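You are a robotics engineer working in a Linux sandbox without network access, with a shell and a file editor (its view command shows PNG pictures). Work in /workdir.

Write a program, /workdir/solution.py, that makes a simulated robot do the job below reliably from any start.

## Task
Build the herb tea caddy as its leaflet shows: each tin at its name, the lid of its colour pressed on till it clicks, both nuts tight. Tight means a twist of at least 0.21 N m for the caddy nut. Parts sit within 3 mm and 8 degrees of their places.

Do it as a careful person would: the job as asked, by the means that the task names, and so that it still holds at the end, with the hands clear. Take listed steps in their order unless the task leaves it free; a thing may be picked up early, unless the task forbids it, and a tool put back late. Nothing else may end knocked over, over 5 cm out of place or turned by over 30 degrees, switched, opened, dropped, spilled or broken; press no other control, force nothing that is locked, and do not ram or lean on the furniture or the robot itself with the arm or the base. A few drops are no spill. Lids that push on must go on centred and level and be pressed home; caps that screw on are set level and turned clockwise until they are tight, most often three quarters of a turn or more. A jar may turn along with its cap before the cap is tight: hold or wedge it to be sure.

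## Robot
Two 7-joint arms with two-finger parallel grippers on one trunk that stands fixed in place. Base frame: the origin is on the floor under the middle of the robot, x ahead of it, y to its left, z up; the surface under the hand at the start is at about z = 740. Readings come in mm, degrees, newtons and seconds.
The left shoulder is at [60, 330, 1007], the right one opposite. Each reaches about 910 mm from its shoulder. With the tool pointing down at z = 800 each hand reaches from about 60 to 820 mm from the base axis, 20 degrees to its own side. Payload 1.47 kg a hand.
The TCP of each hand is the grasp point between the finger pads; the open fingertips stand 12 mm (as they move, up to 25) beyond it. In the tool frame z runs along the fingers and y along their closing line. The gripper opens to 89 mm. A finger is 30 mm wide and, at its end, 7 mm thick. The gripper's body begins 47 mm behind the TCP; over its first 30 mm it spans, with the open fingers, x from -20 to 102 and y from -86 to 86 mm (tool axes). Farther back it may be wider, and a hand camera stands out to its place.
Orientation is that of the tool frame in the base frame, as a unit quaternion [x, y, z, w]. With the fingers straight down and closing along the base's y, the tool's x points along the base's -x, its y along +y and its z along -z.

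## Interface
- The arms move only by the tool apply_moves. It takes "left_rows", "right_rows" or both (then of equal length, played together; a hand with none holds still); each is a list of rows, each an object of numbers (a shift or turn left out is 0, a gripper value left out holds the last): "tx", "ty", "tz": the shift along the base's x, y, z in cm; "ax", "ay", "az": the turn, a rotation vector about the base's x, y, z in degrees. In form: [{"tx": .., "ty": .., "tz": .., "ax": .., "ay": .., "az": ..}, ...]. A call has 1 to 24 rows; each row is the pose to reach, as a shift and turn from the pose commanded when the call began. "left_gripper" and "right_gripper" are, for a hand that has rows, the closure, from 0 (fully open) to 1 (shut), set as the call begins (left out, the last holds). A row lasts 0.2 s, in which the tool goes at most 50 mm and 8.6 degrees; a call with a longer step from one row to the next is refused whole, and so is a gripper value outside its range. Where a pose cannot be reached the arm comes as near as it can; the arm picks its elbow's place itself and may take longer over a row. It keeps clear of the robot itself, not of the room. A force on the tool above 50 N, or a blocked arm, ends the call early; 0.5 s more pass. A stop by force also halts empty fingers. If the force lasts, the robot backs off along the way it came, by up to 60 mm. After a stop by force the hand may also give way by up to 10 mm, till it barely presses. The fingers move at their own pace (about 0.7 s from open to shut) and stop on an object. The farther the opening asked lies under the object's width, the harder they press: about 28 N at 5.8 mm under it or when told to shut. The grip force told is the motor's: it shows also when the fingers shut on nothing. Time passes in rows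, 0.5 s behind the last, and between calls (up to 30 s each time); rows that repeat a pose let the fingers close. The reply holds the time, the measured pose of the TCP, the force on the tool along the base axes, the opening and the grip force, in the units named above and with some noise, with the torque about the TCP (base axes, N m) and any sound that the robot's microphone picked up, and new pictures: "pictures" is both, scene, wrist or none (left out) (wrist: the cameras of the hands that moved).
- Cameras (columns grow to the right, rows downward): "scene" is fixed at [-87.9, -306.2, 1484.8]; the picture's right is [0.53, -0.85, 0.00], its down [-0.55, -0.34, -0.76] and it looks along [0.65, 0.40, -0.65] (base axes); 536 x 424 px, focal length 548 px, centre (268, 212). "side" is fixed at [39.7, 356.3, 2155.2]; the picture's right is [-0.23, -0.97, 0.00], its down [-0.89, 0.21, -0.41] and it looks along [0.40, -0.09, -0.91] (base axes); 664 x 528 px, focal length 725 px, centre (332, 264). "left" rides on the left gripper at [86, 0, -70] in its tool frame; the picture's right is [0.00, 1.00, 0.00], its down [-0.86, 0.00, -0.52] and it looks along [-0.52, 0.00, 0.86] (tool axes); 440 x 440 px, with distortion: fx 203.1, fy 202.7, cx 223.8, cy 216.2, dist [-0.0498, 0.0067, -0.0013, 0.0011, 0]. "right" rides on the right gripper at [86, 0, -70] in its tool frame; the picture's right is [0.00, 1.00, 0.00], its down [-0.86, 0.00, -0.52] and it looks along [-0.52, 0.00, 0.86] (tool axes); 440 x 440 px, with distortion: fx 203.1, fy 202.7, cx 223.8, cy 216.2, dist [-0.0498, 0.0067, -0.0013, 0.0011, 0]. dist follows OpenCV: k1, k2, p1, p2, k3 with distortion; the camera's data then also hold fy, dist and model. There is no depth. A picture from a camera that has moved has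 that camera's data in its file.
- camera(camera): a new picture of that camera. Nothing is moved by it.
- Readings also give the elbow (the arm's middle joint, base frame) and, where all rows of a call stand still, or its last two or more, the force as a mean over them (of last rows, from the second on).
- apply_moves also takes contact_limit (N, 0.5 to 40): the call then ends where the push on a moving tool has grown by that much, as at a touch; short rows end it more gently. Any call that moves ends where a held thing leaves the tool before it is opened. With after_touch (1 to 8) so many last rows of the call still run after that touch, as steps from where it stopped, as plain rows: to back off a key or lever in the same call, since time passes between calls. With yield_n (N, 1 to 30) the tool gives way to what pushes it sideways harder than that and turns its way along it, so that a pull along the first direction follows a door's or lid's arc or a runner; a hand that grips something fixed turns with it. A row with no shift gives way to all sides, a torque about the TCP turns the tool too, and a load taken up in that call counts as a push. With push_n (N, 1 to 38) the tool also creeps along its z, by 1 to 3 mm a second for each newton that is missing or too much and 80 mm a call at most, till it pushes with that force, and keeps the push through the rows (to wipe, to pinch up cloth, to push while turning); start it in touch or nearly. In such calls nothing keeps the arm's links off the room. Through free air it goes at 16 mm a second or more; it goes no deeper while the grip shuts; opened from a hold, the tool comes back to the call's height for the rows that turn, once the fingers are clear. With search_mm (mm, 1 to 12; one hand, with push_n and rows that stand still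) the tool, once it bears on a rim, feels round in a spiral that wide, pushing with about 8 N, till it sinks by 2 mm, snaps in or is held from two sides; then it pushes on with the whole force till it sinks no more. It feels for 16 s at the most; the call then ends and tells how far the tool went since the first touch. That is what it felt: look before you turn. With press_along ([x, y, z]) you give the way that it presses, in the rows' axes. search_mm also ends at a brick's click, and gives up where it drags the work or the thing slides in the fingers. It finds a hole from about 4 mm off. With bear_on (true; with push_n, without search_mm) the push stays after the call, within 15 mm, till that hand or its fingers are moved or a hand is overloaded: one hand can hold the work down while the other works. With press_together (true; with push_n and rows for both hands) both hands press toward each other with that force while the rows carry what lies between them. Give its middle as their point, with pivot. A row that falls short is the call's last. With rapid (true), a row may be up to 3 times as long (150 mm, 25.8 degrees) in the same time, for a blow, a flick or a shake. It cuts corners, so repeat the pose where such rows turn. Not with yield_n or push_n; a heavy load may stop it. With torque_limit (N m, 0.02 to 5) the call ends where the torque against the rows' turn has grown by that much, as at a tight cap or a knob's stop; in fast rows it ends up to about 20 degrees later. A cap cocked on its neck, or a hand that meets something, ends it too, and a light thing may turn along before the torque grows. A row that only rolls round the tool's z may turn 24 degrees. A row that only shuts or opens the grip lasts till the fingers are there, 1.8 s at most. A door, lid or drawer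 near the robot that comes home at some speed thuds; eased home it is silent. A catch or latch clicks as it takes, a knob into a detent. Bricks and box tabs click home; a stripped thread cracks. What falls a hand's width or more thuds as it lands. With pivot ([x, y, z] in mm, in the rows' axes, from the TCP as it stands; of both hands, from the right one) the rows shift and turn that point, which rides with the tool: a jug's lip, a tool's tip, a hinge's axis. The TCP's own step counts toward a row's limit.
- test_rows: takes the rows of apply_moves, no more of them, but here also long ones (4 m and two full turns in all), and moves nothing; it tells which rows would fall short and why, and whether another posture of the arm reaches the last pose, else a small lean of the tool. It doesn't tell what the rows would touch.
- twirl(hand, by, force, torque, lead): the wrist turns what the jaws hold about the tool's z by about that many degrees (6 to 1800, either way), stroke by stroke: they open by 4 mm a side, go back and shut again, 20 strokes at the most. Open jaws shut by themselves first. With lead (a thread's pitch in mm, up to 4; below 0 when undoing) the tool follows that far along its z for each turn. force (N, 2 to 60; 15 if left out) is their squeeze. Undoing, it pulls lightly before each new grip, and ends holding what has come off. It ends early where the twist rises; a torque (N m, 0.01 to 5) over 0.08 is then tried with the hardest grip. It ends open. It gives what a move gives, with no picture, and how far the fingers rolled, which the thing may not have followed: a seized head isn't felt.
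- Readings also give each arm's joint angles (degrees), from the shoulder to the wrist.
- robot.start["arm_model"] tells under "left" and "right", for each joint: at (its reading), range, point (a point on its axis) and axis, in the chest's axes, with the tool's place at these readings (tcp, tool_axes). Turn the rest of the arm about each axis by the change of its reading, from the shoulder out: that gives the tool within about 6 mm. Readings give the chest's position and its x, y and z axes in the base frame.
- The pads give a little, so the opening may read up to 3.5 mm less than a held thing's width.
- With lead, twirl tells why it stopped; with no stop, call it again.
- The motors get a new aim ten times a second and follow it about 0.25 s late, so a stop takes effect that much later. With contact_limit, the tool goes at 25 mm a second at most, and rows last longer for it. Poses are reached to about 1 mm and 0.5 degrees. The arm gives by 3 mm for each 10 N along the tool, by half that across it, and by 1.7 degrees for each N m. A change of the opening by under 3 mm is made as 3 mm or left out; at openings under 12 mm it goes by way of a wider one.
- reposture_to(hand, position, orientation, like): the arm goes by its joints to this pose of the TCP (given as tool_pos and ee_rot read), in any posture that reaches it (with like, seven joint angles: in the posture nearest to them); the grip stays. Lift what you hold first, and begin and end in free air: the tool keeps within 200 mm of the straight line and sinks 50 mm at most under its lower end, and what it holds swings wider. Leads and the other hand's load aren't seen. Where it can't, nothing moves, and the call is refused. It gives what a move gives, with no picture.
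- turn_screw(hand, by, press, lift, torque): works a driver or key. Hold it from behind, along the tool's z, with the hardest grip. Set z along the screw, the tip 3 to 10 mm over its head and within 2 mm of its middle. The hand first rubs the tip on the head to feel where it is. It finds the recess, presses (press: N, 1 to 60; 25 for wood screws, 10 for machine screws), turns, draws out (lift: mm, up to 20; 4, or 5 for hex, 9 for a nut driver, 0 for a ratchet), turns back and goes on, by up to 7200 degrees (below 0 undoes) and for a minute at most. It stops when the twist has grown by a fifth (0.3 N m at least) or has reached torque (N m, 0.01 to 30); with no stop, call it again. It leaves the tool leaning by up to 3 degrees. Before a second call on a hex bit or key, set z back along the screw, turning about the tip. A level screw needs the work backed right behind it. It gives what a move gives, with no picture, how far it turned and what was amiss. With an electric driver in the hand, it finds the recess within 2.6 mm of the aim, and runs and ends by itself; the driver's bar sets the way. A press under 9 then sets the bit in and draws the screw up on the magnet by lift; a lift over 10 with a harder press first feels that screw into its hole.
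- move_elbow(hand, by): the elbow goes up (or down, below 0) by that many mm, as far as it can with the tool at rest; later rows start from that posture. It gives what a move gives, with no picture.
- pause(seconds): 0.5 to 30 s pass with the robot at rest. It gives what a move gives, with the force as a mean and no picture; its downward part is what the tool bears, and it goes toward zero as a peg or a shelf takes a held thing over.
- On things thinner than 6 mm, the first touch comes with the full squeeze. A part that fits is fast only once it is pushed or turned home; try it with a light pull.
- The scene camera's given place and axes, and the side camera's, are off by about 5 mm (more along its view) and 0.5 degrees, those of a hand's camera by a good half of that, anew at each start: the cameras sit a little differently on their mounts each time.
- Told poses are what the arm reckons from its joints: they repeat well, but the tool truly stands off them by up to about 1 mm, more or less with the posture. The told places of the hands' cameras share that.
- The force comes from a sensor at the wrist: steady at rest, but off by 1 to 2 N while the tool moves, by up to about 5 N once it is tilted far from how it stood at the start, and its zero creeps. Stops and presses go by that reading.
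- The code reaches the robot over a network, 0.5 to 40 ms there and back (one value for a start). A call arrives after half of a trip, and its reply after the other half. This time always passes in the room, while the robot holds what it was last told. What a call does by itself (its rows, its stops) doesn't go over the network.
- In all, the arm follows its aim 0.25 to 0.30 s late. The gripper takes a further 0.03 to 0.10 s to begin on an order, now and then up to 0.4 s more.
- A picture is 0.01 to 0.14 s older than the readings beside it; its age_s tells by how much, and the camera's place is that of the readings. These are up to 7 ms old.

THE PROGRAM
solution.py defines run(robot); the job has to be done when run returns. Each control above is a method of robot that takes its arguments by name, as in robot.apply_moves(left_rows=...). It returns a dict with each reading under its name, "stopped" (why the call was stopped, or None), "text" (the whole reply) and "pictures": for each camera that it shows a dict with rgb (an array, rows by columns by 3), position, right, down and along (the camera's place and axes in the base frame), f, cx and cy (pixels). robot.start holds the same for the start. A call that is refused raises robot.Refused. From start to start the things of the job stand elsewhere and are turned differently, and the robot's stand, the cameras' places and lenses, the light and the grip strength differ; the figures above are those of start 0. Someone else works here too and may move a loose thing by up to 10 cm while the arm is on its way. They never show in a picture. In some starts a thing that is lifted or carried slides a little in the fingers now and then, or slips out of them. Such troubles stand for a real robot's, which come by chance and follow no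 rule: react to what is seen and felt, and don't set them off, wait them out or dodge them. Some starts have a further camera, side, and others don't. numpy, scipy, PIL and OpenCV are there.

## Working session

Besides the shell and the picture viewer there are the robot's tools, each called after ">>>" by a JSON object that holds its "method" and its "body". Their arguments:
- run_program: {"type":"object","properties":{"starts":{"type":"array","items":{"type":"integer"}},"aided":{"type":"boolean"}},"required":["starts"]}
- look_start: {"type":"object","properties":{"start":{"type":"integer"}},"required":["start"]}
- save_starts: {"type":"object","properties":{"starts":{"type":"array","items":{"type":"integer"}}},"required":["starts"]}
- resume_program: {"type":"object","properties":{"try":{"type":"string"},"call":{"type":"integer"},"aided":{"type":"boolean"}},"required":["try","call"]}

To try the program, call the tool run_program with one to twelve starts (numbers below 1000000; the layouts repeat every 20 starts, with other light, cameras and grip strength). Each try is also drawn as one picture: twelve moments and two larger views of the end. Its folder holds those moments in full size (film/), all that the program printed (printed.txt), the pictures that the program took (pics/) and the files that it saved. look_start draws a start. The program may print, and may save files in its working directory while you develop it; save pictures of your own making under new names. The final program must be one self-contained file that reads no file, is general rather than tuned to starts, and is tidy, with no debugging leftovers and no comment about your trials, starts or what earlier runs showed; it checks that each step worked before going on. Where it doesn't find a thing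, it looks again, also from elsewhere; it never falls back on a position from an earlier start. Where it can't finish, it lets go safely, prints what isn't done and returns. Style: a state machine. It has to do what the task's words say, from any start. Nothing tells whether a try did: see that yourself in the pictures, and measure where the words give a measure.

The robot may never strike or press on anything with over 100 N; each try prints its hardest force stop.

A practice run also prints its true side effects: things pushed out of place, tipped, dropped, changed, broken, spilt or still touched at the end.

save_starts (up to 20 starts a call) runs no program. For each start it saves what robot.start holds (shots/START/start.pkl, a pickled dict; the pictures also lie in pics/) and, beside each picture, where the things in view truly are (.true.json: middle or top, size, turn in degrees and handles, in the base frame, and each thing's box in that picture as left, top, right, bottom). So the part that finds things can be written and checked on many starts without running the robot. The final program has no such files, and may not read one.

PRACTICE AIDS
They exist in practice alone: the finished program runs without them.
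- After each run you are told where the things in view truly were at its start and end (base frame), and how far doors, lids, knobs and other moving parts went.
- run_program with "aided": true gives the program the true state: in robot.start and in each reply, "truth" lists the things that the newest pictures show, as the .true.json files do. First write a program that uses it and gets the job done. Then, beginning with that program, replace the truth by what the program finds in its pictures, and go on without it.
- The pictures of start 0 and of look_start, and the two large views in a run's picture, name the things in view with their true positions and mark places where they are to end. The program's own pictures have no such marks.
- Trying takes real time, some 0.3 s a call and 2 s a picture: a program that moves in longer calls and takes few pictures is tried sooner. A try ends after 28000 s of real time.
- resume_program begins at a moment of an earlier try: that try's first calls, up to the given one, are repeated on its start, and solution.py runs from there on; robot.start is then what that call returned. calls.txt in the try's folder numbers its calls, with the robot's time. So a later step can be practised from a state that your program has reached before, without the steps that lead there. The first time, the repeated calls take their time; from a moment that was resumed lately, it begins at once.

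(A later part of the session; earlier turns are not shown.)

```bash
cd /workdir && cat src/p4_motion.py
```

```text
# ---------------------------------------------------------------- arms

class Trouble(Exception):
    """A step did not go as planned."""


class Lost(Trouble):
    """The part does not lie as it was thought to."""


class Link:
    """The robot and its newest readings."""

    def __init__(self, robot):
        self.robot, self.reply = robot, robot.start

    def ask(self, control, **arguments):
        try:
            return getattr(self.robot, control)(**arguments)
        except self.robot.Refused as refusal:
            raise Trouble(f"{control} was refused: {refusal}") from None

    def act(self, control, **arguments):
        self.reply = self.ask(control, **arguments)
        return self.reply


class Arm:
    """An arm with its hand and camera.

    held is the part in its fingers, hold that part's pose and width its width there. aim is the commanded
    pose, from which the rows of a move count, and rest the force that the wrist reads in free air.
    """

    WRIST, WRIST_OFFSET, STRETCH = 247.0, 76.0, 644.0
    ROWS = 22
    GIVE = 0.5

    def __init__(self, link, name):
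        self.link, self.name, self.side = link, name, 1 if name == "left" else -1
        self.shoulder = link.reply["chest position"] + np.array([60.0, 330.0 * self.side, 0.0])
        pictures = link.reply["pictures"]
        if name not in pictures:
            pictures = link.ask("camera", camera=name)["pictures"]
        self.camera = Camera(pictures[name], self.pose)
        self.held = self.hold = self.width = None
        self.aim, self.rest = self.pose, self.reading("force")

    def reading(self, key):
        return np.array(self.link.reply[f"{self.name}_{key}"], float)

    @property
    def pose(self):
        return Pose(self.reading("tool_pos"), Rotation.from_quat(self.reading("ee_rot")).as_matrix())

    @property
    def gap(self):
        return float(self.reading("finger_gap"))

    @property
    def load(self):
        return self.reading("force") - self.rest

    @property
    def cramped(self):
        """Whether the upper arm leans back, or a joint that rolls is far from its middle."""
        angles = self.reading("joint angles")
        return angles[1] < -20 or (np.abs(angles[[0, 2, 4]]) > (120, 120, 150)).any()

    def look(self):
        picture = self.link.ask("camera", camera=self.name)["pictures"][self.name]
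        return View(self.camera, picture["rgb"], self.pose, gripper_solids(self.gap)[:9])

    def radial(self, point):
        return unit((point - self.shoulder) * LEVEL)

    def leaning(self, point, lean):
        """The direction that leans so far from straight down, away from the shoulder."""
        return self.radial(point) * math.sin(math.radians(lean)) - UP * math.cos(math.radians(lean))

    def posed(self, point, way, twist):
        """The tool at this point with its fingers that way. The wrist's stop lies at twist 0 and 360."""
        return Pose(point, swing(-UP, way) @ downward(heading(point - self.shoulder) + twist))

    def twist(self, pose):
        return (heading(swing(pose.z, -UP) @ -pose.x) - heading(pose.p - self.shoulder)) % 360

    def slack(self, pose):
        """How much farther the arm could stretch at this pose."""
        wrist = pose.p - self.WRIST * pose.z - self.shoulder
        return self.STRETCH - norm(wrist - self.WRIST_OFFSET * unit(wrist - pose.z * (wrist @ pose.z)))

    def reaches(self, pose):
        return (self.slack(pose) > 0 and abs(self.twist(pose) - 180) < 150
                and norm((pose.p - self.shoulder) * LEVEL) > 230)

    def drawn_in(self, pose):
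        """The pose, brought toward the shoulder as far as it takes to reach it."""
        return pose.shifted(self.radial(pose.p) * min(0.0, 1.2 * self.slack(pose)))

    def path(self, start, goal):
        """The poses of a straight move that does not take the wrist across its stop."""
        first, last = self.twist(start), self.twist(goal)
        if abs(first - 180) > 150:
            wrist = 180 + self.side * self.reading("joint angles")[6]
            first = wrist + wrap(first - wrist)
        turn = rotvec(swing(start.z, goal.z))

        def between(share):
            return self.posed(start.p + (goal.p - start.p) * share, rot(turn * share) @ start.z,
                              first + (last - first) * share)

        shares = np.linspace(0, 1, 17)
        rows = np.cumsum([0] + [1e-6 + max(norm(b.p - a.p) / 40, norm(rotvec(b.R @ a.R.T)) / 7)
                                for a, b in itertools.pairwise(map(between, shares))])
        steps = np.linspace(0, rows[-1], 1 + math.ceil(rows[-1]))
        return [between(share) for share in np.interp(steps[1:], rows, shares)]

    def rows(self, poses):
        steps = [[*(pose.p - self.aim.p) / 10, *rotvec(pose.R @ self.aim.R.T)] for pose in poses]
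        return [dict(zip(("tx", "ty", "tz", "ax", "ay", "az"), map(float, step))) for step in steps]

    def play(self, poses, gap=None, free=False, **options):
        """Move through the poses. Tells whether a limit given in the options ended the move.

        A move that ends in free air shows where the aim truly lies and what the wrist reads unloaded.
        """
        if gap is not None:
            options[f"{self.name}_gripper"] = float(np.clip(1 - gap / FULL_GAP, 0, 1))
        for first in range(0, len(poses), self.ROWS):
            way = [self.aim] + poses[first:first + self.ROWS]
            stopped = self.link.act("apply_moves", **{f"{self.name}_rows": self.rows(way[1:])}, **options)["stopped"]
            self.aim, pose = way[-1], self.pose
            if stopped:
                passed = [a.toward(b, k / 8) for a, b in itertools.pairwise(way) for k in range(9)]
                self.aim = pose if "the measured one" in stopped else min(passed, key=pose.apart)
            elif free:
                self.aim = self.aim.toward(pose, 0.25 if self.aim.apart(pose) < 2 else 1.0)
                self.rest = self.reading("force")
            elif "push_n" in options:
                self.aim = self.aim.at_height(pose.p[2] - self.GIVE * self.load[2])
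            if self.held:
                self.held.pose = pose @ self.hold
                if gap is None and self.gap < self.width - 5:
                    raise Trouble(f"the {self.held.name} left the fingers")
            if stopped and ("asked" in stopped or "search_mm" in options):
                return True
            if stopped:
                raise Trouble(stopped)
        return False

    def move(self, goal, gap=None):
        """Go straight to a goal in free air."""
        for _ in range(3):
            self.play(self.path(self.aim, goal) + [goal], gap, free=True)
            if self.pose.apart(goal) < 2:
                return
        if self.pose.apart(goal) > 6:
            raise Trouble(f"the {self.name} arm fell short")

    def unfold(self):
        """Go from the parking place to a posture in which all joints have room, if there is a way."""
        ready = self.posed(self.shoulder + [520, 0, 0], -UP, 180)
        with contextlib.suppress(Trouble):
            self.link.act("move_elbow", hand=self.name, by=300)
            self.link.act("reposture_to", hand=self.name, position=ready.p.tolist(), like=[0, 20, 0, 95, 0, 65, 0],
                          orientation=Rotation.from_matrix(ready.R).as_quat().tolist())
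        self.aim = self.pose

    def withdraw(self, way, far):
        """Draw the hand that way into free air, gently at first."""
        self.play([self.aim.shifted(way * min(far, d)) for d in (4, 10, 20, 35, 52, far, far)], free=True)

    def feel(self, goal, limit, step=2.5):
        """Go slowly toward the goal. Tells whether a touch ended the move."""
        count = math.ceil(self.aim.apart(goal) / step + 0.01)
        return self.play([self.aim.toward(goal, (k + 1) / count) for k in range(count)], contact_limit=limit)

    def bear_down(self, poses, push, **options):
        """Go through the poses at whatever height keeps up the push."""
        self.play([pose.at_height(self.aim.p[2]) for pose in poses], push_n=push, press_along=[0, 0, -1], **options)

    def grip(self, gap):
        """Set the opening and wait till the fingers stand still."""
        self.play([self.aim] * 2, gap)
        for _ in range(2):
            if abs(self.gap - gap) < 3.5 or self.reading("finger_force") > 12:
                return
            self.play([self.aim] * 3, gap)

    def wrench(self, torque):
        """Turn what lies between the fingers a little. Tells whether it has withstood the torque."""
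        text = self.link.act("twirl", hand=self.name, by=20, force=40, torque=torque)["text"]
        self.aim = self.pose
        return "rose to the torque" in text
```

```bash
cd /workdir && cat src/p6_job.py
```

```text
# ---------------------------------------------------------------- the job

# Where the cameras stand for a look over the table, as the left arm takes them; mirrored for the right.
LOOKOUTS = {"left": ((500, 570, 1080), (660, 580, 1110), (540, 420, 1100), (640, 280, 1130),
                     (480, 230, 1080), (560, 80, 1110)),
            "right": ((470, -10, 1080), (660, -30, 1130), (560, -140, 1080), (680, -230, 1110),
                      (470, -280, 1080))}
MOST_TROUBLES = 8
HARDEST_PRESS = 45.0
TIGHT = 0.3
MOST_STROKES = 60


def axis_offset(yielded, middle):
    """Where a nut's axis lies from the tool's middle pose, given how the hand has yielded after a stroke."""
    before, after = (middle.turned(spin(s * STROKE)).x[:2] for s in (1, -1))
    offset = np.linalg.solve(np.eye(2) - np.outer(after, before), yielded[:2])
    return np.append(offset, 0) / max(1.0, norm(offset) / 2)


class Job:
    """The state machine. Each state does one step, checks it and returns the next state."""

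    def __init__(self, robot):
        self.link = Link(robot)
        self.left, self.right = Arm(self.link, "left"), Arm(self.link, "right")
        self.scene = Scene()
        self.planner = Planner(self.scene, self.left, self.right)
        self.arm, self.part, self.plan = self.left, self.scene.parts[0], None
        self.turn, self.middle = 0, None
        self.surveyed = self.inspected = self.lost = False
        self.last_seen = None
        self.visits = collections.Counter()

    def run(self, state):
        while state:
            self.visits[self.part, state.__name__] += 1
            try:
                if state == self.pick and self.visits[self.part, "pick"] > MOST_TROUBLES + 3:
                    raise Trouble("it has been taken up too often")
                state = state()
            except Trouble as trouble:
                print(f"{self.part.name}: {trouble}")
                self.part.troubles += 1
                self.lost = isinstance(trouble, Lost)
                if self.part.troubles > MOST_TROUBLES + 2:
                    break
                state = self.recover if self.part.troubles <= MOST_TROUBLES else self.give_up
        missing = [part.name for part in self.scene.parts if not part.done]
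        print("Not done: " + ", ".join(missing) if missing else "The caddy is built.")

    # ------------------------------------------------------------ moves and looks that states share

    @property
    def other(self):
        return self.right if self.arm is self.left else self.left

    def go(self, goal, gap=None):
        """Go to the goal by a clear way."""
        arm = self.arm
        arm.play(self.scene.route(arm, goal, max(arm.gap, gap or 0)), gap, free=True)
        if arm.pose.apart(goal) > 3:
            arm.move(goal)

    def park(self):
        self.go(self.arm.posed(np.array([300.0, 520.0 * self.arm.side, 1060.0]), -UP, 180))

    def travel(self, goal, gap=None):
        """Go to the goal in a posture that is fit for work there."""
        if self.arm.cramped:
            self.park()
            self.arm.unfold()
        self.go(goal, gap)

    def use(self, arm):
        """Go on with this arm. The other one is parked, unless it holds out a part."""
        if arm is not self.arm:
            other = self.arm
            if not other.held:
                self.scene.hands = [hand(arm.pose, arm.gap)] if arm.held else []
                self.park()
            self.scene.hands = [hand(other.pose, other.gap)] if other.held else []
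            self.arm = arm

    def look_at(self, point, height, twist, back=0):
        """A view from about that height, with the tool pointing at the point or standing so far back from it."""
        arm = self.arm
        for lean in range(0, 41, 8):
            way = arm.leaning(point, lean)
            tool = arm.posed(point - way * height, way, twist) @ Pose((back, 0, 0))
            if arm.slack(tool) > 0:
                break
        self.travel(arm.drawn_in(tool), None if arm.held else FULL_GAP)
        return arm.look()

    def look_over_table(self, shift=(0, 0, 0)):
        views = {}
        for arm in (self.right, self.left):
            self.use(arm)
            self.park()
            for lens in np.add(LOOKOUTS[arm.name], shift):
                tool = arm.posed(lens, arm.leaning(lens, 31), 180)
                self.go(arm.drawn_in(tool.shifted(-tool.R @ arm.camera.mount.p)), FULL_GAP)
                views.setdefault(arm, []).append(arm.look())
            if not self.surveyed:
                arm.camera.take_balance([view.rgb for view in views[arm]])
        return views[self.right] + views[self.left]

    def follow_box(self, view):
        """Keep track of the box. Tells whether it was still about where it had been."""
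        scene = self.scene
        if scene.track_box([view]):
            return True
        print("The box is not where it was.")
        centre = scene.box.pose.p
        seats = [part for part in scene.parts if part.seat]
        for height in (230, 300):
            views = [self.look_at(centre, height, twist) for twist in (80, 180, 280)]
            for part in seats:
                part.pose = None
            found = scene.find(scene.box, views, (centre[:2] - 300, centre[:2] + 300))
            scene.carry_along()
            if found and scene.track_box(views):
                return False
        raise Trouble("the box is not to be seen")

    def off_centre(self, part):
        """Whether it is worth while to slide this tin or lid toward the middle of its cell."""
        return norm((part.seat.p - part.place.p) * LEVEL) > 1.9 and self.visits[part, "centre"] < 3

    def goal(self):
        """The tool's pose with the held part in its place."""
        target = self.plan.spot or self.scene.target(self.part).turned(spin(self.turn))
        return target @ self.arm.hold.inverse()

    def sight(self, view):
        """Correct the loose part's pose by a new view. Tells whether it shows there."""
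        part, scene = self.part, self.scene
        if self.other.held:
            return scene.refit(part, [view], HELD_OUT)
        if len(part.views) > 2:
            may_lean = part.disturbed or part.handling in (TIN, LID) and part.tilt < 45
            scene.refit(part, part.views + [view], LOOSE if may_lean else RESTING)
        scene.settle(part)
        before = part.pose
        if not scene.refit(part, [view], SLIDING, [before.shifted(spin(a)[:, 0] * 7) for a in range(0, 360, 60)]):
            return False
        part.views = part.views + [view] if part.views and norm(part.pose.p - before.p) < 3 else []
        return True

    def let_go(self, gap, back):
        arm = self.arm
        arm.held = None
        arm.grip(gap)
        arm.withdraw(-arm.pose.z, back)

    def back_off(self):
        """Open the fingers if they press, and draw the hand up clear of all things."""
        arm = self.arm
        if arm.reading("finger_force") > 12:
            arm.grip(min(FULL_GAP, arm.gap + 8))
        back = APPROACH if self.scene.hands else max(0, TABLE + 100 - hand(arm.pose, arm.gap).bottom)
        arm.move(arm.drawn_in(arm.aim.shifted(-arm.pose.z * back)))

    def take_seat(self):
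        part = self.part
        seat = self.scene.box.pose.inverse() @ part.pose
        part.seat = Pose(seat.p, spin(heading(seat.x))).at_height(part.place.p[2])
        self.scene.carry_along()

    def fingertips_over(self, top):
        """Bring the shut fingers over this point. Gives the tool's pose with their tips on it."""
        arm = self.arm
        tool = Pose(top + UP * tip_length(0), downward(heading(-arm.pose.x)))
        arm.move(tool.shifted(UP * 25), 0)
        arm.grip(0)
        return tool

    def straddle(self):
        """Bring the open fingers round a round part that sits in the box. Gives the tool's pose."""
        arm, part = self.arm, self.part
        grip = top_grip(part, 0)
        turn = self.planner.setting(arm, part, grip.inverse(), part.pose)[1]
        if turn is None:
            raise Trouble("there is no room for the fingers")
        self.travel((part.pose.turned(spin(turn)) @ grip).shifted(UP * 40), part.shape.width + part.handling.release)
        if not self.follow_box(arm.look()):
            raise Trouble("the box has been moved")
        tool = part.pose.turned(spin(turn)) @ grip
        arm.move(tool.shifted(UP * 30))
        if arm.feel(tool, 4, 4):
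            raise Trouble("the fingers met something on the way down")
        return tool

    def feel_round(self, goal):
        """Bear down on the edge that has caught the part, and go round in a spiral. Tells whether it sank."""
        arm, (reach, turn, push) = self.arm, self.part.handling.wiggle
        sunk = arm.pose.p[2] - 2.5
        arm.bear_down([goal] * 2, push)
        if self.part.handling is NUT:
            if arm.pose.p[2] > sunk:
                arm.bear_down([arm.aim] * 2, 8, search_mm=reach)
            return arm.pose.p[2] < sunk
        for steps in np.arange(1, 43).reshape(-1, 7):
            if arm.pose.p[2] > sunk:
                arm.bear_down([goal.turned(spin(turn * (k / 42) ** 0.5 * math.sin(0.6 * k)))
                               .shifted(spin(52 * k)[:, 0] * reach * (k / 42) ** 0.7) for k in steps], push)
        return arm.pose.p[2] < sunk

    # ------------------------------------------------------------ states

    def survey(self):
        """Find all things, and find out how the cameras sit on the hands."""
        scene = self.scene
        views = self.look_over_table((0, 15 * self.part.troubles, 10 * self.part.troubles))
        if not scene.find(scene.box, views):
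            raise Trouble("the box is not to be seen")
        scene.find(scene.leaflet, views, BACK_AREA)
        close = [self.look_at(scene.box.pose.p, 125, twist) for twist in (180, 290, 60)]
        own = [view for view in views if view.camera is self.left.camera] + close
        for reaches in ((8, 6, 4, 3), FINE, FINE):
            fit([scene.box], own, [], STANDING, reaches, camera=self.left.camera)
        lids = [lid for lid in scene.of_kind(LID) if scene.find(lid, views)]
        for reaches in (COARSE, FINE):
            fit([scene.box] + lids, views + close, [], LOOSE, reaches, camera=self.right.camera)
        fit([scene.box], own, [], STANDING)
        scene.find(scene.leaflet, views, BACK_AREA)
        for lid in lids:
            lid.pose = None
        for thing in scene.of_kind(LID) + scene.of_kind(TIN, HANDLE, LONG_DIVIDER, CROSS_DIVIDER, NUT) + scene.mats:
            scene.find(thing, views + close)
        scene.stands = [Thing("stands", stands_shape(part.shape.solids[0].half[0]), part.pose)
                        for part in scene.of_kind(LONG_DIVIDER, CROSS_DIVIDER) if part.pose]
        self.surveyed = True
        return self.choose

    def choose(self):
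        """Take up the leaflet's next part."""
        if not self.scene.next_part:
            return self.finish
        self.part = self.scene.next_part
        if not self.planner.box_in_reach(self.scene.box.pose):
            return self.fetch_box
        if self.part.handling is HANDLE and not self.inspected:
            return self.inspect
        if self.part.handling is NUT and self.part.seat:
            return self.regain
        return self.locate if self.part.pose else self.search

    def fetch_box(self):
        """Slide the box within reach by its nearer lug."""
        self.use(self.left)
        scene, arm = self.scene, self.arm
        grips = [Pose((s * 121, 0, tip_length(35) - 12), downward(yaw)) for s in SIGNS for yaw in (0, 180)]
        goal = self.planner.box_shift()
        grip = min(grips, key=lambda g: strain(arm, scene.box.pose @ g) + strain(arm, goal @ g))
        self.travel((scene.box.pose @ grip).shifted(UP * APPROACH), 60)
        if self.follow_box(arm.look()):
            tool = scene.box.pose @ grip
            if arm.feel(tool, 4, 4):
                raise Trouble("the fingers met something at the box")
            arm.grip(0)
            if abs(arm.gap - 35) > 5:
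                raise Trouble("the fingers missed the box")
            arm.feel(goal @ grip, 25, 4)
            scene.box.pose = scene.box.pose.turned(spin(heading(arm.pose.x) - heading(tool.x)), tool.p)
            scene.box.pose = scene.box.pose.shifted((arm.pose.p - tool.p) * LEVEL)
            scene.carry_along()
            arm.grip(60)
            arm.withdraw(UP, APPROACH)
            self.follow_box(self.look_at(scene.box.pose.p, 125, arm.twist(arm.pose)))
        if not self.planner.box_in_reach(scene.box.pose):
            raise Trouble("the box is still out of reach")
        return self.choose

    def search(self):
        """Look for the part round where it last was, then all over the table."""
        scene, part = self.scene, self.part
        if part.pose:
            self.last_seen = part.middle
        part.pose, part.seat, views = None, None, []
        if self.last_seen is not None:
            centre = self.last_seen * LEVEL + UP * (TABLE + 20)
            self.use(min((self.left, self.right), key=lambda arm: norm(centre - arm.shoulder)))
            views = [self.look_at(centre, 200, twist, 50) for twist in (70, 180, 290)]
            scene.track_box(views)
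            if scene.find(part, views, (centre[:2] - 230, centre[:2] + 230), part.disturbed, LIKELY):
                return self.locate
        self.last_seen = None
        views += self.look_over_table((0, -20 * part.troubles, 10 * part.troubles))
        if scene.find(part, views, AREA, part.disturbed):
            return self.locate
        raise Trouble("it is not to be seen")

    def locate(self):
        """Look at the part from close by and settle how to take it."""
        part = self.part
        for _ in range(3):
            plan = self.planner.plan(part)
            if not plan:
                return self.make_room
            self.plan = plan
            self.use(plan.arm)
            before, doubtful = part.pose, part.disturbed or part.tilt > 45
            tool = before @ plan.grip
            if part.tilt > 4 and len(part.views) > 2:
                twist = 180 + wrap(self.arm.twist(tool) - 90, 200)
                part.views = part.views + [self.look_at(part.middle, 120, twist)]
            self.travel(tool.shifted(-tool.z * APPROACH), plan.gap)
            view = self.arm.look()
            if not self.sight(view):
                raise Lost("it is not where it was")
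            if doubtful and not self.other.held and (part.shape.round or part.tilt > 45):
                self.scene.try_flipped(part, part.views[-2:] or [view])
            if part.pose.apart(before) < 5 and self.arm.reaches(part.pose @ plan.grip):
                return self.pick
        raise Lost("it does not show clearly")

    def make_room(self):
        """Turn to the nearest loose part that stands in the way of the fingers."""
        part = self.part
        if self.visits[part, "make_room"] <= 4 and not (self.left.held or self.right.held):
            loose = [other for other in self.scene.parts if other.pose and not other.seat and other is not part]
            for other in sorted(loose, key=lambda other: part.clearance(other, 25.0)):
                if part.clearance(other, 25.0) < 25 and self.planner.plan(other):
                    self.part = other
                    return self.locate
        raise Lost("there is no way to take it")

    def pick(self):
        """Go down round the part, look once more, shut the fingers and lift."""
        arm, part, plan = self.arm, self.part, self.plan
        tool = part.pose @ plan.grip
        way = [tool.shifted(-tool.z * back) for back in (APPROACH, 55, 40, 40)]
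        arm.play(arm.path(arm.aim, way[0]) + way[1:], free=True)
        if arm.feel(tool, 4, 4) and arm.feel(tool, 4) and norm(arm.pose.p - tool.p) > 2:
            part.shunned.append(tool)
            raise Trouble("the fingers met something on the way down")
        if not self.sight(arm.look()):
            raise Lost("it is not between the fingers")
        tool = part.pose @ plan.grip
        if norm(tool.p - arm.pose.p) > 1.5:
            arm.feel(Pose(tool.p, arm.aim.R), 4)
        hold = centred(part, arm.pose.inverse() @ part.pose)
        arm.grip(0)
        if abs(arm.gap - plan.grip.width) > 3:
            part.shunned.append(tool)
            raise Lost(f"the fingers shut to {arm.gap:.0f} mm")
        arm.held, arm.hold, arm.width = part, hold, plan.grip.width
        part.seat, part.views = None, []
        if self.other.held:
            return self.take_over
        arm.withdraw(UP, APPROACH)
        return self.carry

    def carry(self):
        """Settle where the held part goes next."""
        if self.arm.hold.z[2] > -0.5:
            return self.hold_out
        due = self.arm is self.left and self.part is self.scene.next_part
        return self.aim if self.plan.spot or due else self.set_aside

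    def hold_out(self):
        """Measure how the part sits in the fingers, and hold its top toward the other hand."""
        arm, part = self.arm, self.part
        view = arm.look()
        askew = [part.pose.turned(rot(view.tool.x * s * 12), part.middle) for s in SIGNS if not part.shape.round]
        self.scene.refit(part, [view], HELD_ASKEW if askew else part.handling.held, askew, view.tool.R, enough=1.0)
        arm.hold = view.tool.inverse() @ part.pose
        self.travel(self.planner.meeting(arm, part))
        return self.locate

    def take_over(self):
        """Both hands hold the part. The one that brought it lets go."""
        taker, self.arm = self.arm, self.other
        self.let_go(self.arm.gap + 16, APPROACH)
        self.use(taker)
        return self.carry

    def aim(self):
        """Hold the part over its place and measure how it sits in the fingers."""
        arm, part, scene = self.arm, self.part, self.scene
        hover = UP * (APPROACH if self.plan.spot else part.handling.hover)
        for _ in range(4):
            if not self.plan.spot:
                self.turn = self.planner.setting(arm, part, arm.hold, scene.target(part))[1]
                if self.turn is None:
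                    return self.set_aside
            goal = self.goal()
            self.travel(goal.shifted(hover))
            view = arm.look()
            slid = [part.pose.shifted(-UP * d) for d in (3, 6, 9) if part.shape.round]
            scene.refit(part, [view], part.handling.held, slid, view.tool.R, enough=1.0)
            arm.hold = view.tool.inverse() @ part.pose
            if not self.plan.spot:
                if not self.follow_box(view):
                    continue
                if part.tin and scene.refit(part.tin, [view], SLIDING):
                    part.tin.seat = scene.box.pose.inverse() @ part.tin.pose
            if self.goal().apart(goal) < 5:
                return self.set_down if self.plan.spot else self.insert
        raise Trouble("it does not come to rest over its place")

    def set_aside(self):
        """Choose a spot for a part that cannot be put in as it is held."""
        self.plan.spot = self.planner.spot(self.arm, self.part, self.arm.hold)[1]
        if not self.plan.spot:
            raise Trouble("there is no room to set it down")
        return self.aim

    def set_down(self):
        """Set the part on its spot and let go."""
        arm, part, goal = self.arm, self.part, self.goal()
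        arm.move(goal.shifted(UP * 25))
        for _ in range(3):
            if not arm.feel(goal.shifted(-UP * 12), 3) or arm.pose.p[2] < goal.p[2] + 5:
                break
        else:
            part.shunned.append(self.plan.spot)
            raise Trouble("something is in the way on the spot")
        self.let_go(self.plan.gap, APPROACH)
        part.pose = self.plan.spot
        if not self.sight(arm.look()):
            raise Lost("it does not stand where it was set down")
        return self.choose

    def insert(self):
        """Lower the part into its place, feeling round where it bears on an edge."""
        arm, way, goal = self.arm, self.part.handling, self.goal()
        arm.play([goal.shifted(UP * (way.hover - down)) for down in (0, 6, 12, 12)], free=True)
        for _ in range(5):
            arm.feel(goal.shifted(-UP * 4), way.touch, 2.0)
            if arm.pose.p[2] < goal.p[2] + way.short:
                return self.start_nut if way is NUT else self.release
            if not self.feel_round(goal):
                break
            goal = arm.pose.at_height(goal.p[2])
        raise Trouble("it does not go in")

    def release(self):
        """Let go of the part in its place."""
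        part = self.part
        self.take_seat()
        divider = part.handling in (LONG_DIVIDER, CROSS_DIVIDER)
        self.let_go(part.shape.width + part.handling.release, 35 if divider else APPROACH)
        return self.tamp if divider else self.verify

    def tamp(self):
        """Push the divider down till it is flush with the rim."""
        arm, part = self.arm, self.part
        tool = self.fingertips_over(part.pose.p)
        for limit in (4, 8, 15):
            arm.feel(tool.shifted(-UP * 8), limit)
            proud = arm.pose.p[2] - tool.p[2]
            if proud < 2:
                arm.withdraw(UP, APPROACH - 10)
                return self.verify
        part.pose = part.pose.shifted(UP * proud)
        raise Trouble("it does not go down")

    def verify(self):
        """See that the part sits in its place."""
        scene, part = self.scene, self.part
        self.arm.grip(FULL_GAP)
        views = [self.arm.look()]
        if not (self.follow_box(views[0]) and scene.refit(part, views, SEATED)):
            views = [self.look_at(part.pose.p, 100, twist) for twist in (100, 260)]
            if not (self.follow_box(views[-1]) and scene.refit(part, views, SEATED)):
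                raise Trouble("it does not show in its place")
        part.seat, part.views = scene.box.pose.inverse() @ part.pose, []
        if norm((part.seat.p - part.place.p) * LEVEL) > (5.5 if part.handling in (TIN, LID) else 2.5):
            raise Trouble("it sits off its place")
        if part.tin:
            part.tin.seat = part.seat.at_height(part.tin.seat.p[2])
            return self.press
        if part.handling is TIN and self.off_centre(part):
            return self.centre
        part.done = True
        return self.choose

    def centre(self):
        """Take a tin that stands off the middle of its cell by its top or its lid, and slide it there."""
        arm, part = self.arm, self.part
        tool = self.straddle()
        arm.grip(0)
        arm.feel(tool.shifted((self.scene.box.pose.out(part.place.p) - part.pose.p) * LEVEL), 3, 1.0)
        for moved in filter(None, (part, part.tin)):
            moved.seat = moved.place.at_height(moved.seat.p[2])
        self.scene.carry_along()
        self.let_go(part.shape.width + part.handling.release, APPROACH)
        return self.inspect if part.tin else self.verify

    def press(self):
        """Press the lid home with the shut fingertips."""
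        arm, lid = self.arm, self.part
        tool = self.fingertips_over(self.scene.target(lid).p)
        arm.feel(tool.shifted(-UP * 6), 4)
        if abs(arm.pose.p[2] - tool.p[2]) > 3:
            raise Trouble("it does not lie level on its tin")
        snapped = False
        while not snapped and arm.load[2] < HARDEST_PRESS - 2 and arm.pose.p[2] > tool.p[2] - 5:
            arm.play([arm.aim.shifted(-UP * min(2.5, (HARDEST_PRESS - arm.load[2]) / 4))] * 2)
            snapped = "snap" in self.link.reply["text"]
        arm.move(tool.shifted(UP * 40))
        if not snapped:
            raise Trouble("it does not click")
        lid.seat = lid.seat.at_height(lid.place.p[2] + LID_HOME - LID_SET)
        lid.done = True
        return self.choose

    def inspect(self):
        """Before the handle covers them, see that all tins stand in the middle of their cells."""
        self.use(self.left)
        scene = self.scene
        views = [self.look_at(scene.box.pose.p, 150, twist) for twist in (100, 260)]
        if not self.follow_box(views[-1]):
            return self.choose
        scene.track_box(views)
        for lid in scene.of_kind(LID):
            if scene.refit(lid, views, SEATED):
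                lid.seat = scene.box.pose.inverse() @ lid.pose
        for self.part in filter(self.off_centre, scene.of_kind(LID)):
            return self.centre
        self.inspected = True
        return self.choose

    def start_nut(self):
        """Catch the thread by a first turn under a light push."""
        arm, nut = self.arm, self.part
        start = arm.aim
        tool = Pose(nut.pose.p, downward(heading(-start.x)))
        self.take_seat()
        arm.held = None
        arm.bear_down([start.turned(spin(a), tool.p) for a in np.linspace(0, -STROKE, 7)], 4)
        self.middle = tool.at_height((nut.pose @ top_grip(nut, 0)).p[2])
        return self.tighten

    def regain(self):
        """Go back to a nut that already sits on its stud."""
        self.use(self.left)
        self.middle = self.straddle()
        return self.tighten

    def tighten(self):
        """Screw the nut down in short strokes that keep the fingers clear of the handle."""
        arm, nut = self.arm, self.part

        def sweep(last, dip, gap, **options):
            first = wrap(heading(arm.aim.x) - heading(self.middle.x))
            turns = np.linspace(first, last, 1 + math.ceil(abs(last - first) / 19 + 0.01))
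            poses = [self.middle.turned(spin(a)).shifted(-UP * dip) for a in turns]
            return arm.play([arm.aim] + poses, gap, **options)

        for _ in range(MOST_STROKES):
            sweep(STROKE, 0, nut.shape.width + nut.handling.release, free=True)
            unloaded = arm.reading("wrist_torque")[2]
            stopped = sweep(-STROKE, 1.0, 0, torque_limit=TIGHT)
            if arm.gap < nut.shape.width - 3:
                nut.seat = None
                raise Trouble("it is not on its stud")
            if arm.gap > nut.shape.width + 3:
                raise Trouble("the fingers meet the handle")
            if stopped or arm.reading("wrist_torque")[2] - unloaded > 0.15:
                sweep(STROKE / 2, 0, nut.shape.width + nut.handling.release, free=True)
                if arm.wrench(TIGHT):
                    return self.release
            else:
                self.middle = self.middle.shifted(0.4 * axis_offset(arm.pose.p - arm.aim.p, self.middle))
        raise Trouble("it does not get tight")

    def recover(self):
        """Get the hands clear after a trouble and go back to a state that looks afresh."""
        part = self.part
        if not self.surveyed:
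            return self.survey
        for arm in (self.left, self.right):
            if arm.held and abs(arm.gap - arm.width) > 4:
                arm.held, self.lost = None, True
        if not self.arm.held:
            self.back_off()
            if self.scene.hands or self.other.held:
                self.use(self.other)
        arm = self.arm
        if arm.held:
            arm.move(arm.drawn_in(arm.aim.shifted(UP * max(0, TABLE + 90 - part.bottom))))
            self.plan.spot = None
            return self.carry if part.troubles % 2 or arm.hold.z[2] > -0.5 else self.set_aside
        if not (part.done or part.handling is NUT):
            part.seat = None
        return self.search if self.lost or not part.pose else self.choose

    def give_up(self):
        """Put down what a hand holds and leave."""
        if self.other.held:
            self.back_off()
            self.use(self.other)
        arm = self.arm
        if arm.held:
            places, yaws, rooms = self.planner.free_ground(arm.held)
            near = np.linalg.norm((places - arm.shoulder) * LEVEL, axis=1) < 660
            best = np.argmax(rooms - 1000 * ~near)
            tool = arm.posed(arm.pose.p, -UP, 180)
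            part = arm.held.at(tool @ arm.hold)
            tool = tool.shifted(places[best] - part.middle * LEVEL - UP * part.bottom)
            self.travel(tool.shifted(UP * APPROACH))
            arm.feel(tool.shifted(-UP * 15), 4)
        self.let_go(min(FULL_GAP, arm.gap + 12), APPROACH)
        return self.finish

    def finish(self):
        self.park()


def run(robot):
    job = Job(robot)
    job.run(job.survey)
```

```bash
cd /workdir && cat src/p5_plan.py
```

```text
# ---------------------------------------------------------------- the parts and the scene

AREA = ((330, -560), (1000, 860))
BACK_AREA = ((680, -330), (1100, 680))
MARGIN = 15.0
APPROACH = 70.0
STROKE = 27.0
MEETING = np.array([560.0, 0.0, 880.0])


@dataclass(frozen=True)
class Handling:
    """How a kind of part is taken and put in. Lengths are in mm, angles in degrees, forces in N."""

    depth: float                    # of the fingertips below its top
    release: float                  # the opening beyond its width when it is let go
    hover: float                    # above its place, for the last look
    touch: float                    # the push that counts as a touch
    wiggle: tuple                   # shift, turn and push with which it feels its way in
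    held: tuple = HELD_FAST         # how far its pose in the fingers may be off
    short: float = 2.8              # how far above its place the hand may stop
    sink: float = 0                 # how far it still has to go down once it has been put in
    spins: tuple = (0, 180)         # the turns in which it fits its place
    leans: tuple = (0, -8, 8)       # of the fingers about their closing line
    rolls: tuple = (0,)             # of the fingers about its length
    offsets: tuple = (0,)           # of the fingers along its length


ANY_SPIN = tuple(range(0, 360, 15))
ROLLS = (0, -7, 7, -14, 14, -21, 21)
LONG_DIVIDER = Handling(18, 12, 60, 3, (2.2, 0.6, 2), short=16, rolls=ROLLS, offsets=(0, -57, 57))
CROSS_DIVIDER = Handling(12, 12, 48, 3, (2.2, 0.8, 2), sink=12.5, rolls=ROLLS)
TIN = Handling(19, 5.5, 70, 3, (4.0, 0, 2), HELD_LOOSELY, short=10, spins=ANY_SPIN)
LID = Handling(11, 5, 34, 2.5, (2.5, 0, 1.5), HELD_LOOSELY, spins=ANY_SPIN)
HANDLE = Handling(18, 16, 44, 3, (2.2, 0.5, 2), short=10, rolls=ROLLS, offsets=(0, -15, 15))
NUT = Handling(10.4, 7, 26, 2.5, (3.0, 0, 6), HELD_LEVEL, short=3.5, sink=6, leans=(0,))
LID_SET, LID_HOME = 7.3, 6.2


class Part(Thing):
    """place is where it belongs and seat where it has been put, both in the box's frame.

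    shunned has the poses at which taking it or setting it down has failed.
    """

    def __init__(self, name, shape, handling, place, tin=None):
        super().__init__(name, shape)
        self.handling, self.place, self.tin = handling, place, tin
        self.seat = None
        self.done = False
        self.troubles = 0
        self.shunned = []

    @property
    def disturbed(self):
        """After any trouble it may have fallen over."""
        return self.troubles > 0


def leaflet_parts():
    """The parts in the order of the leaflet."""
    parts = [Part("long divider", divider_shape(89.5, (-30, 30)), LONG_DIVIDER, Pose((0, 0, -0.5)))]
    parts += [Part(f"{which} cross divider", divider_shape(59.5, ()), CROSS_DIVIDER, Pose((x, 0, -0.5), spin(90)))
              for which, x in (("first", 30), ("second", -30))]
    tins = {colour: Part(f"{colour} tin", tin_shape(colour), TIN, Pose((*cell, 60 - BOX_DEPTH)))
            for colour, cell in CELLS.items()}
    parts += tins.values()
    parts += [Part(f"{colour} lid", lid_shape(colour), LID, tin.place.shifted(UP * LID_SET), tin)
              for colour, tin in tins.items()]
    parts.append(Part("handle", handle_shape(), HANDLE, Pose((0, 0, FOOT_TOP + 76))))
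    parts += [Part(f"{which} nut", nut_shape(), NUT, Pose((x, 0, FOOT_TOP + 14)))
              for which, x in (("first", STUD_X), ("second", -STUD_X))]
    return parts


class Scene:
    """What is known of the things on the table. hands has the other hand while a part is handed over."""

    def __init__(self):
        self.box = Thing("box", box_shape())
        self.leaflet = Thing("leaflet", leaflet_shape())
        self.mats = [Thing("mat", mat_shape(160, 139)), Thing("mat", mat_shape(158, 128))]
        self.table = Thing("table", Shape([block(2000, 2000, (-400, 0))]), Pose(UP * TABLE))
        self.stands, self.hands = [], []
        self.parts = leaflet_parts()

    @property
    def next_part(self):
        return next((part for part in self.parts if not part.done), None)

    def of_kind(self, *kinds):
        return [part for part in self.parts if any(part.handling is kind for kind in kinds)]

    def others(self, thing=None):
        """The things that may hide this one."""
        return [t for t in (self.box, self.leaflet, *self.parts, *self.hands) if t.pose and t is not thing]

    def obstacles(self, thing=None):
        return self.others(thing) + [t for t in (self.table, *self.mats, *self.stands) if t.pose]

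    def floor(self, points):
        """The height of the table or mat under each point, and how far off the next mat's edge is."""
        heights, margins = np.full(points.shape[:-1], TABLE), np.full(points.shape[:-1], math.inf)
        for mat in (mat for mat in self.mats if mat.pose):
            outside = (np.abs(mat.pose.into(points)[..., :2]) - mat.shape.solids[0].half[:2]).max(-1)
            heights[outside < -3] += mat.shape.height
            margins = np.minimum(margins, np.abs(outside))
        return heights, margins

    def settle(self, part):
        """A part that is seen about on the table or a mat rests on it."""
        skin = part.surface()[0]
        above = (skin[:, 2] - self.floor(skin)[0]).min()
        if -12 < above < 5:
            part.pose = part.pose.shifted(-UP * above)

    def find(self, thing, views, area=AREA, fallen=False, least=FOUND):
        """Search the views for the thing; for a fallen one also on the box. Tells whether it is there."""
        others = self.others(thing) + [mat for mat in self.mats if thing in self.mats and mat.pose]
        search, best = Search(thing, views, others, *area, fallen), (0.0, None)
        for height in (6, 50, 72) if fallen else (6 if thing.shape.width else 0,):
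            if best[0] < SURE:
                best = max(best, search.best(TABLE + height), key=first_item)
        if best[0] > least:
            thing.pose, thing.views = best[1], list(views)
        return best[0] > least

    def try_flipped(self, part, views):
        """Take the part as lying the other way round if that fits the views clearly better."""
        trial, others = part.at(part.flipped), self.others(part)
        if part.handling in (LID, NUT) and abs(part.tilt - 90) > 45:
            better = shows_underside(part, views[-1], others) != (part.tilt > 90)
        elif part.shape.slots:
            better = slots_filled(trial, views) < slots_filled(part, views) - 0.1
        else:
            fit([trial], views, others, RESTING, COARSE)
            better = merit(trial, views, others) > 1.15 * merit(part, views, others)
        if better:
            part.pose = trial.pose

    def refit(self, thing, views, slack, starts=(), axes=np.eye(3), enough=SURE):
        """Fit the thing anew, from other starts too till the merit is enough. Tells whether the last view shows it."""
        others, best = self.others(thing), (0.0, None)
        for start in (thing.pose, *starts):
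            trial = thing.at(start)
            fit([trial], views, others, slack, COARSE, axes)
            edges, colours = evidence(trial, views[-1:], others)
            best = max(best, (edges * (0.45 + 0.55 * colours), trial.pose), key=first_item)
            if best[0] > enough:
                break
        if best[0] > FOUND:
            thing.pose = best[1]
        return best[0] > FOUND

    def track_box(self, views):
        """Follow the box, with all that sits in it. Tells whether it is about where it was."""
        pose = self.box.pose
        starts = [pose.shifted(spin(a)[:, 0] * 6) for a in range(0, 360, 90)]
        starts += [pose.turned(spin(3 * s)) for s in SIGNS]
        seen = self.refit(self.box, views, SLIDING, starts)
        self.carry_along()
        return seen

    def carry_along(self):
        for part in self.parts:
            if part.seat:
                part.pose = self.box.pose @ part.seat

    def target(self, part):
        """Where the hand has to put the part. A lid goes onto its tin as that stands."""
        if part.tin:
            return self.box.pose @ Pose(part.tin.seat.p).at_height(part.place.p[2])
        return self.box.pose @ part.place.shifted(UP * part.handling.sink)

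    def rooms(self, movers, obstacles, most):
        return np.array([min(mover.clearance(thing, most) for mover in movers) for thing in obstacles])

    def crowding(self, movers, part):
        """A cost that grows as the movers come near things other than the part."""
        rooms = self.rooms(movers, self.obstacles(part), 8.0)
        if rooms.min() < -1:
            return math.inf
        return float(((8 - rooms) ** 2).sum() / 4 + 40 * np.maximum(0, 1.5 - rooms).sum())

    def route(self, arm, goal, gap):
        """The poses of the lowest way to the goal that keeps the hand and its load clear."""
        start, obstacles = arm.aim, self.obstacles(arm.held)

        def movers(tool):
            return [hand(tool, gap)] + ([arm.held.at(tool @ arm.hold)] if arm.held else [])

        def room(tool):
            return self.rooms(movers(tool), obstacles, MARGIN).min()

        def raised(tool, level):
            return arm.drawn_in(tool.shifted(UP * max(0, level - min(m.bottom for m in movers(tool)))))

        ends = [(tool, room(tool)) for tool in (start, goal)]
        for height in (105, 150, 210, 290):
            stops = [start, raised(start, TABLE + height), raised(goal, TABLE + height), goal]
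            poses = [pose for a, b in itertools.pairwise(stops) if a.apart(b) > 1 for pose in arm.path(a, b) + [b]]
            halves = [Pose((a.p + b.p) / 2, b.R) for a, b in itertools.pairwise(poses) if norm(a.p - b.p) > 20]
            if all(room(tool) > min(MARGIN, *(at + 0.15 * tool.apart(end) for end, at in ends)) - 1.5
                   for tool in poses + halves):
                return poses
        raise Trouble("there is no clear way")


# ---------------------------------------------------------------- planning grips and moves

class Grip(Pose):
    """The tool's pose in a part's frame, and the width that the fingers find there."""

    def __init__(self, pose, width):
        super().__init__(pose.p, pose.R)
        self.width = width


@dataclass
class Plan:
    """How to move a part. With a spot it is only brought there, to be taken anew."""

    arm: Arm
    grip: Grip
    gap: float      # the opening on the way to the part
    cost: float
    spot: Pose = None


def centred(part, hold):
    """The part's pose in the tool's frame once the fingers have shut on it."""
    if abs(hold.z[1]) < 0.6:
        z = unit(hold.z * [1, 0, 1])
        y = np.array([0, 1 if part.shape.round or hold.y[1] > 0 else -1, 0])
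        hold = Pose(hold.p, np.array([cross(y, z), y, z]).T)
    return hold.shifted(-hold.out(part.shape.solids[0].pose.p) * [0, 1, 0])


def grip_at(width, depth, beyond, lean, offset=0.0, roll=0.0):
    """The grip with the fingertips so far beyond a point at that depth."""
    axes = rot((roll, 0, 0)) @ rot((0, lean, 0)) @ downward(0)
    return Grip(Pose(np.array([offset, 0, -depth]) + axes[:, 2] * (beyond - tip_length(width)), axes), width)


def top_grip(part, lean, offset=0.0, roll=0.0):
    beyond = 6 - 15 * abs(math.tan(math.radians(lean)))
    return grip_at(part.shape.width, part.handling.depth - 6, beyond, lean, offset, roll)


def low_grips(part):
    """Grips that leave the part's top free for the other hand, with their costs."""
    shape, leans = part.shape, (0, -8, 8)
    if not shape.round:
        length, thickness, depth = shape.solids[0].half
        slope = math.radians(part.tilt - 90)
        beyond = thickness * math.cos(slope) + depth * abs(math.sin(slope)) - 1.5
        return [(3 * abs(lean) + abs(abs(offset) - 50) / 3,
                 grip_at(2 * depth, depth, beyond - abs(lean) / 4, lean, offset, s * part.tilt))
                for lean in leans for s in SIGNS for offset in np.linspace(12 - length, length - 12, 15)]
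    width, beyond = (16, 4) if part.handling is NUT else (shape.width, part.handling.depth)
    grips = [(abs(lean), grip_at(width, shape.height, beyond - abs(lean) / 4, 180 + lean)) for lean in leans]
    if part.handling is TIN:
        grips += [(abs(lean), grip_at(width, 46, 10, s * 90 + lean)) for s in SIGNS for lean in leans]
    return grips


def all_round(part, grip):
    return [Grip(Pose(R=spin(yaw)) @ grip, grip.width) for yaw in (ANY_SPIN if part.shape.round else (0, 180))]


def strain(arm, tool):
    """A cost that grows toward the ends of the arm's reach and of the wrist's twist."""
    if not (arm.reaches(tool) and arm.reaches(tool.shifted(UP * APPROACH))):
        return math.inf
    return (abs(arm.twist(tool) - 180) / 75) ** 3 + max(0, 12 - arm.slack(tool)) / 2


class Planner:
    def __init__(self, scene, worker, helper):
        self.scene, self.worker, self.helper = scene, worker, helper

    def plan(self, part):
        """Put the part in directly, or stand it elsewhere first, or hand it from one arm to the other."""
        if self.worker.held or self.helper.held:
            taker = self.helper if self.worker.held else self.worker
            return self.best_grip(part, [(cost, taker, grip) for cost, grip in self.taking_grips(part)])
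        return self.direct(part) or self.relay(part) or self.best_grip(part, [
            (cost + extra + self.slant(part, turned), arm, turned) for cost, grip in low_grips(part)
            for turned in all_round(part, grip) for arm, extra in ((self.helper, 0), (self.worker, 40))
            if self.slant(part, turned) < 25])

    @staticmethod
    def slant(part, grip):
        """A cost that grows as the fingers point away from straight down."""
        return angle(part.pose.R @ grip.z, -UP) ** 2 / 100

    @staticmethod
    def taking_grips(part):
        return [(abs(offset), grip) for offset in ((0,) if part.shape.round else range(-48, 49, 12))
                for grip in all_round(part, top_grip(part, 0, offset))]

    def best_grip(self, part, choices):
        """The cheapest of these (cost, arm, grip) that finds room at the part."""
        rated = []
        for cost, arm, grip in choices:
            tool = part.pose @ grip
            cost += strain(arm, tool) + 25 * sum(tool.apart(tried) < 25 for tried in part.shunned)
            rated += [(cost + extra, arm, grip, grip.width + more) for more, extra in ((20, 0), (12, 6), (7, 16))]
        best, least = None, math.inf
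        for cost, arm, grip, gap in sorted(rated, key=first_item):
            if cost >= least:
                break
            tool = part.pose @ grip
            hands = [hand(tool, grip.width)] + [hand(tool.shifted(-tool.z * back), gap) for back in (0, 30)]
            cost += self.scene.crowding(hands, part)
            if cost < least:
                best, least = Plan(arm, grip, gap, cost), cost
        return best

    def meeting(self, giver, part):
        """The pose in which the giver's hand best holds out the part for the other to take it by its top."""
        taker, own = self.helper if giver is self.worker else self.worker, giver.hold.inverse()
        rated = []
        for cost, grip in self.taking_grips(part):
            room = hand(grip, grip.width + 12).clearance(hand(own, giver.width), 8.0)
            facing = swing(own.z - grip.z, [0, -giver.side, 0])
            for turn, rise in itertools.product(range(0, 360, 15), (0, 40, 80, 120)) if room > -1 else ():
                pose = Pose(MEETING + UP * rise, rot((0, turn, 0)) @ facing)
                giving, taking = pose @ own, pose @ grip
                upward = (giving.z + taking.z) @ [-0.5, 0, 1] - (giving.x + taking.x)[2] / 4
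                effort = strain(giver, giving) + strain(taker, taking) + 10 * upward + rise / 10
                rated.append((cost - room + effort, pose, grip))
        for cost, pose, grip in sorted(rated, key=first_item):
            movers = [part.at(pose), hand(pose @ own, FULL_GAP), hand(pose @ grip, FULL_GAP)]
            if cost < math.inf and self.scene.rooms(movers, self.scene.obstacles(part), 40.0).min() > 30:
                return pose @ own
        raise Trouble("it cannot be handed over")

    def setting(self, arm, part, hold, target):
        """The cheapest way to set the held part on the target: its cost and the turn of the part."""
        best = (math.inf, None)
        for turn in part.handling.spins:
            tool = target.turned(spin(turn)) @ hold.inverse()
            swings = [tool.turned(spin(s * STROKE)) for s in SIGNS] if part.handling is NUT else []
            cost = max(strain(arm, pose) for pose in [tool, *swings])
            cost += norm(tool.z * LEVEL) * angle(tool.z * LEVEL, arm.radial(tool.p)) / 10
            if cost < best[0]:
                cost += self.scene.crowding([hand(tool, part.shape.width + part.handling.release)], part)
                best = min(best, (cost, turn), key=first_item)
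        return best

    def direct(self, part):
        """A grip with which the working arm can put the part into the box."""
        way, choices = part.handling, []
        if part.tilt > 30 or part is not self.scene.next_part:
            return None
        for lean, offset in itertools.product(way.leans, way.offsets):
            hold = top_grip(part, lean, offset).inverse()
            cost = self.setting(self.worker, part, hold, self.scene.target(part))[0]
            cost += abs(lean) + abs(offset)
            choices += [(cost + 1.5 * abs(roll), self.worker, grip) for roll in way.rolls
                        for grip in all_round(part, top_grip(part, lean, offset, roll))]
        return self.best_grip(part, choices)

    def relay(self, part):
        """A grip and a spot with which either arm stands the part where the working arm can take it."""
        if part.handling is TIN:
            grips = [(lean ** 2 / 100 + extra, grip_at(part.shape.width, depth, 8, lean))
                     for lean in range(-56, 57, 8) for depth, extra in ((28, 0), (15, 8))]
        else:
            grips = [(lean ** 2 / 30, top_grip(part, lean)) for lean in range(-16, 17, 8)]
            if part.shape.round and part.tilt > 30:
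                grips += [(20, grip_at(part.shape.width, 2, 1.2, s * 45)) for s in SIGNS]
        plans = [self.best_grip(part, [(cost + self.slant(part, turned), arm, turned)
                                       for turned in all_round(part, grip) if self.slant(part, turned) < 40])
                 for cost, grip in grips for arm in (self.worker, self.helper)]
        best, least = None, math.inf
        for plan in sorted(filter(None, plans), key=lambda plan: plan.cost)[:10]:
            if plan.cost + 5 < least:
                cost, plan.spot = self.spot(plan.arm, part, centred(part, plan.grip.inverse()))
                if plan.cost + cost < least:
                    best, least = plan, plan.cost + cost
        return best

    def free_ground(self, part):
        """Places and turns between the mats' outer edges, and the room round the part if it stands level there."""
        scene, cell = self.scene, 10
        length, radius = part.shape.skin.max(0)[:2]
        bounds = np.vstack([t.surface()[1] for t in (scene.box, *scene.mats) if t.pose])
        low, high = bounds.min(0)[:2] + radius, bounds.max(0)[:2] - radius
        places = np.stack(np.meshgrid(*map(np.arange, low, high, (cell, cell)), [0.0]), -1)[:, :, 0]
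        places[..., 2], margins = scene.floor(places)
        rooms = [t.distance(places + UP * z) for t in scene.others(part) + scene.stands for z in (8, 40)]
        rooms = (np.min(rooms, axis=0) - radius) * (margins > radius + 10)
        found, reach = [], round((length - radius) / cell)
        for yaw in range(0, 180, 30) if reach else (0,):
            spine, end = np.zeros([2 * reach + 1] * 2, np.uint8), np.round(spin(yaw)[:2, 0] * reach).astype(int)
            cv2.line(spine, (reach - end).tolist(), (reach + end).tolist(), 1)
            along = cv2.erode(rooms, spine, borderValue=0)
            found.append(np.dstack([places, np.full(rooms.shape, yaw), along]).reshape(-1, 5))
        found = np.vstack(found)
        return found[:, :3], found[:, 3], found[:, 4]

    def spot(self, arm, part, hold):
        """The cost and the pose of the best spot for this arm to stand the part on."""
        places, yaws, rooms = self.free_ground(part)
        far, near = (np.linalg.norm((places - a.shoulder) * LEVEL, axis=1) for a in (self.worker, arm))
        costs = np.maximum(0, far - 650) + np.maximum(0, near - 650) / 4 + 1.5 * np.maximum(0, 45 - rooms)
        costs += np.maximum(0, places[:, 0].min() + 80 - places[:, 0]) / 4
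        costs += sum(50 * (np.linalg.norm((places - tried.p) * LEVEL, axis=1) < 60) for tried in part.shunned)
        costs[(rooms < 8) | (far > 700)] = math.inf
        best = (math.inf, None)
        for _ in range(12):
            k = np.argmin(costs + 0.02 * np.linalg.norm(places - part.pose.p, axis=1))
            if costs[k] + 3 >= best[0]:
                break
            pose = Pose(places[k] + UP * part.shape.height, spin(yaws[k]))
            cost, turn = self.setting(arm, part, hold, pose)
            if costs[k] + cost < best[0]:
                best = (costs[k] + cost, pose.turned(spin(turn)))
            costs[np.linalg.norm(places - places[k], axis=1) < 30] = math.inf
        return best

    def box_in_reach(self, box):
        points = box.out([(s * STUD_X, 0, 45) for s in SIGNS] + [(*cell, 45) for cell in CELLS.values()])
        return all(self.worker.slack(Pose(p + UP * APPROACH, downward(0))) > 3 for p in points)

    def box_shift(self):
        """The least move of the box that brings all its places within the working arm's reach."""
        scene = self.scene
        box, inward = scene.box.pose, -self.worker.radial(scene.box.pose.p)
        loose = [t for t in scene.obstacles(scene.box) if t is not scene.table and not getattr(t, "seat", None)]
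        least = min(4.0, scene.rooms([scene.box], loose, 4.0).min()) - 0.5
        moves = itertools.product(range(10, 150, 5), range(-60, 61, 20), (0, -8, 8, -16, 16))
        for far, side, turn in sorted(moves, key=lambda m: m[0] + abs(m[1]) / 20 + abs(m[2])):
            shift = spin(side) @ inward
            way = [box.turned(spin(turn * s)).shifted(shift * far * s) for s in (0.25, 0.5, 0.75, 1)]
            if (self.box_in_reach(way[-1].shifted(-inward * 5))
                    and scene.rooms([scene.box.at(pose) for pose in way], loose, 4.0).min() > least):
                return way[-1]
        raise Trouble("the box is out of reach and has no room to be moved")
```

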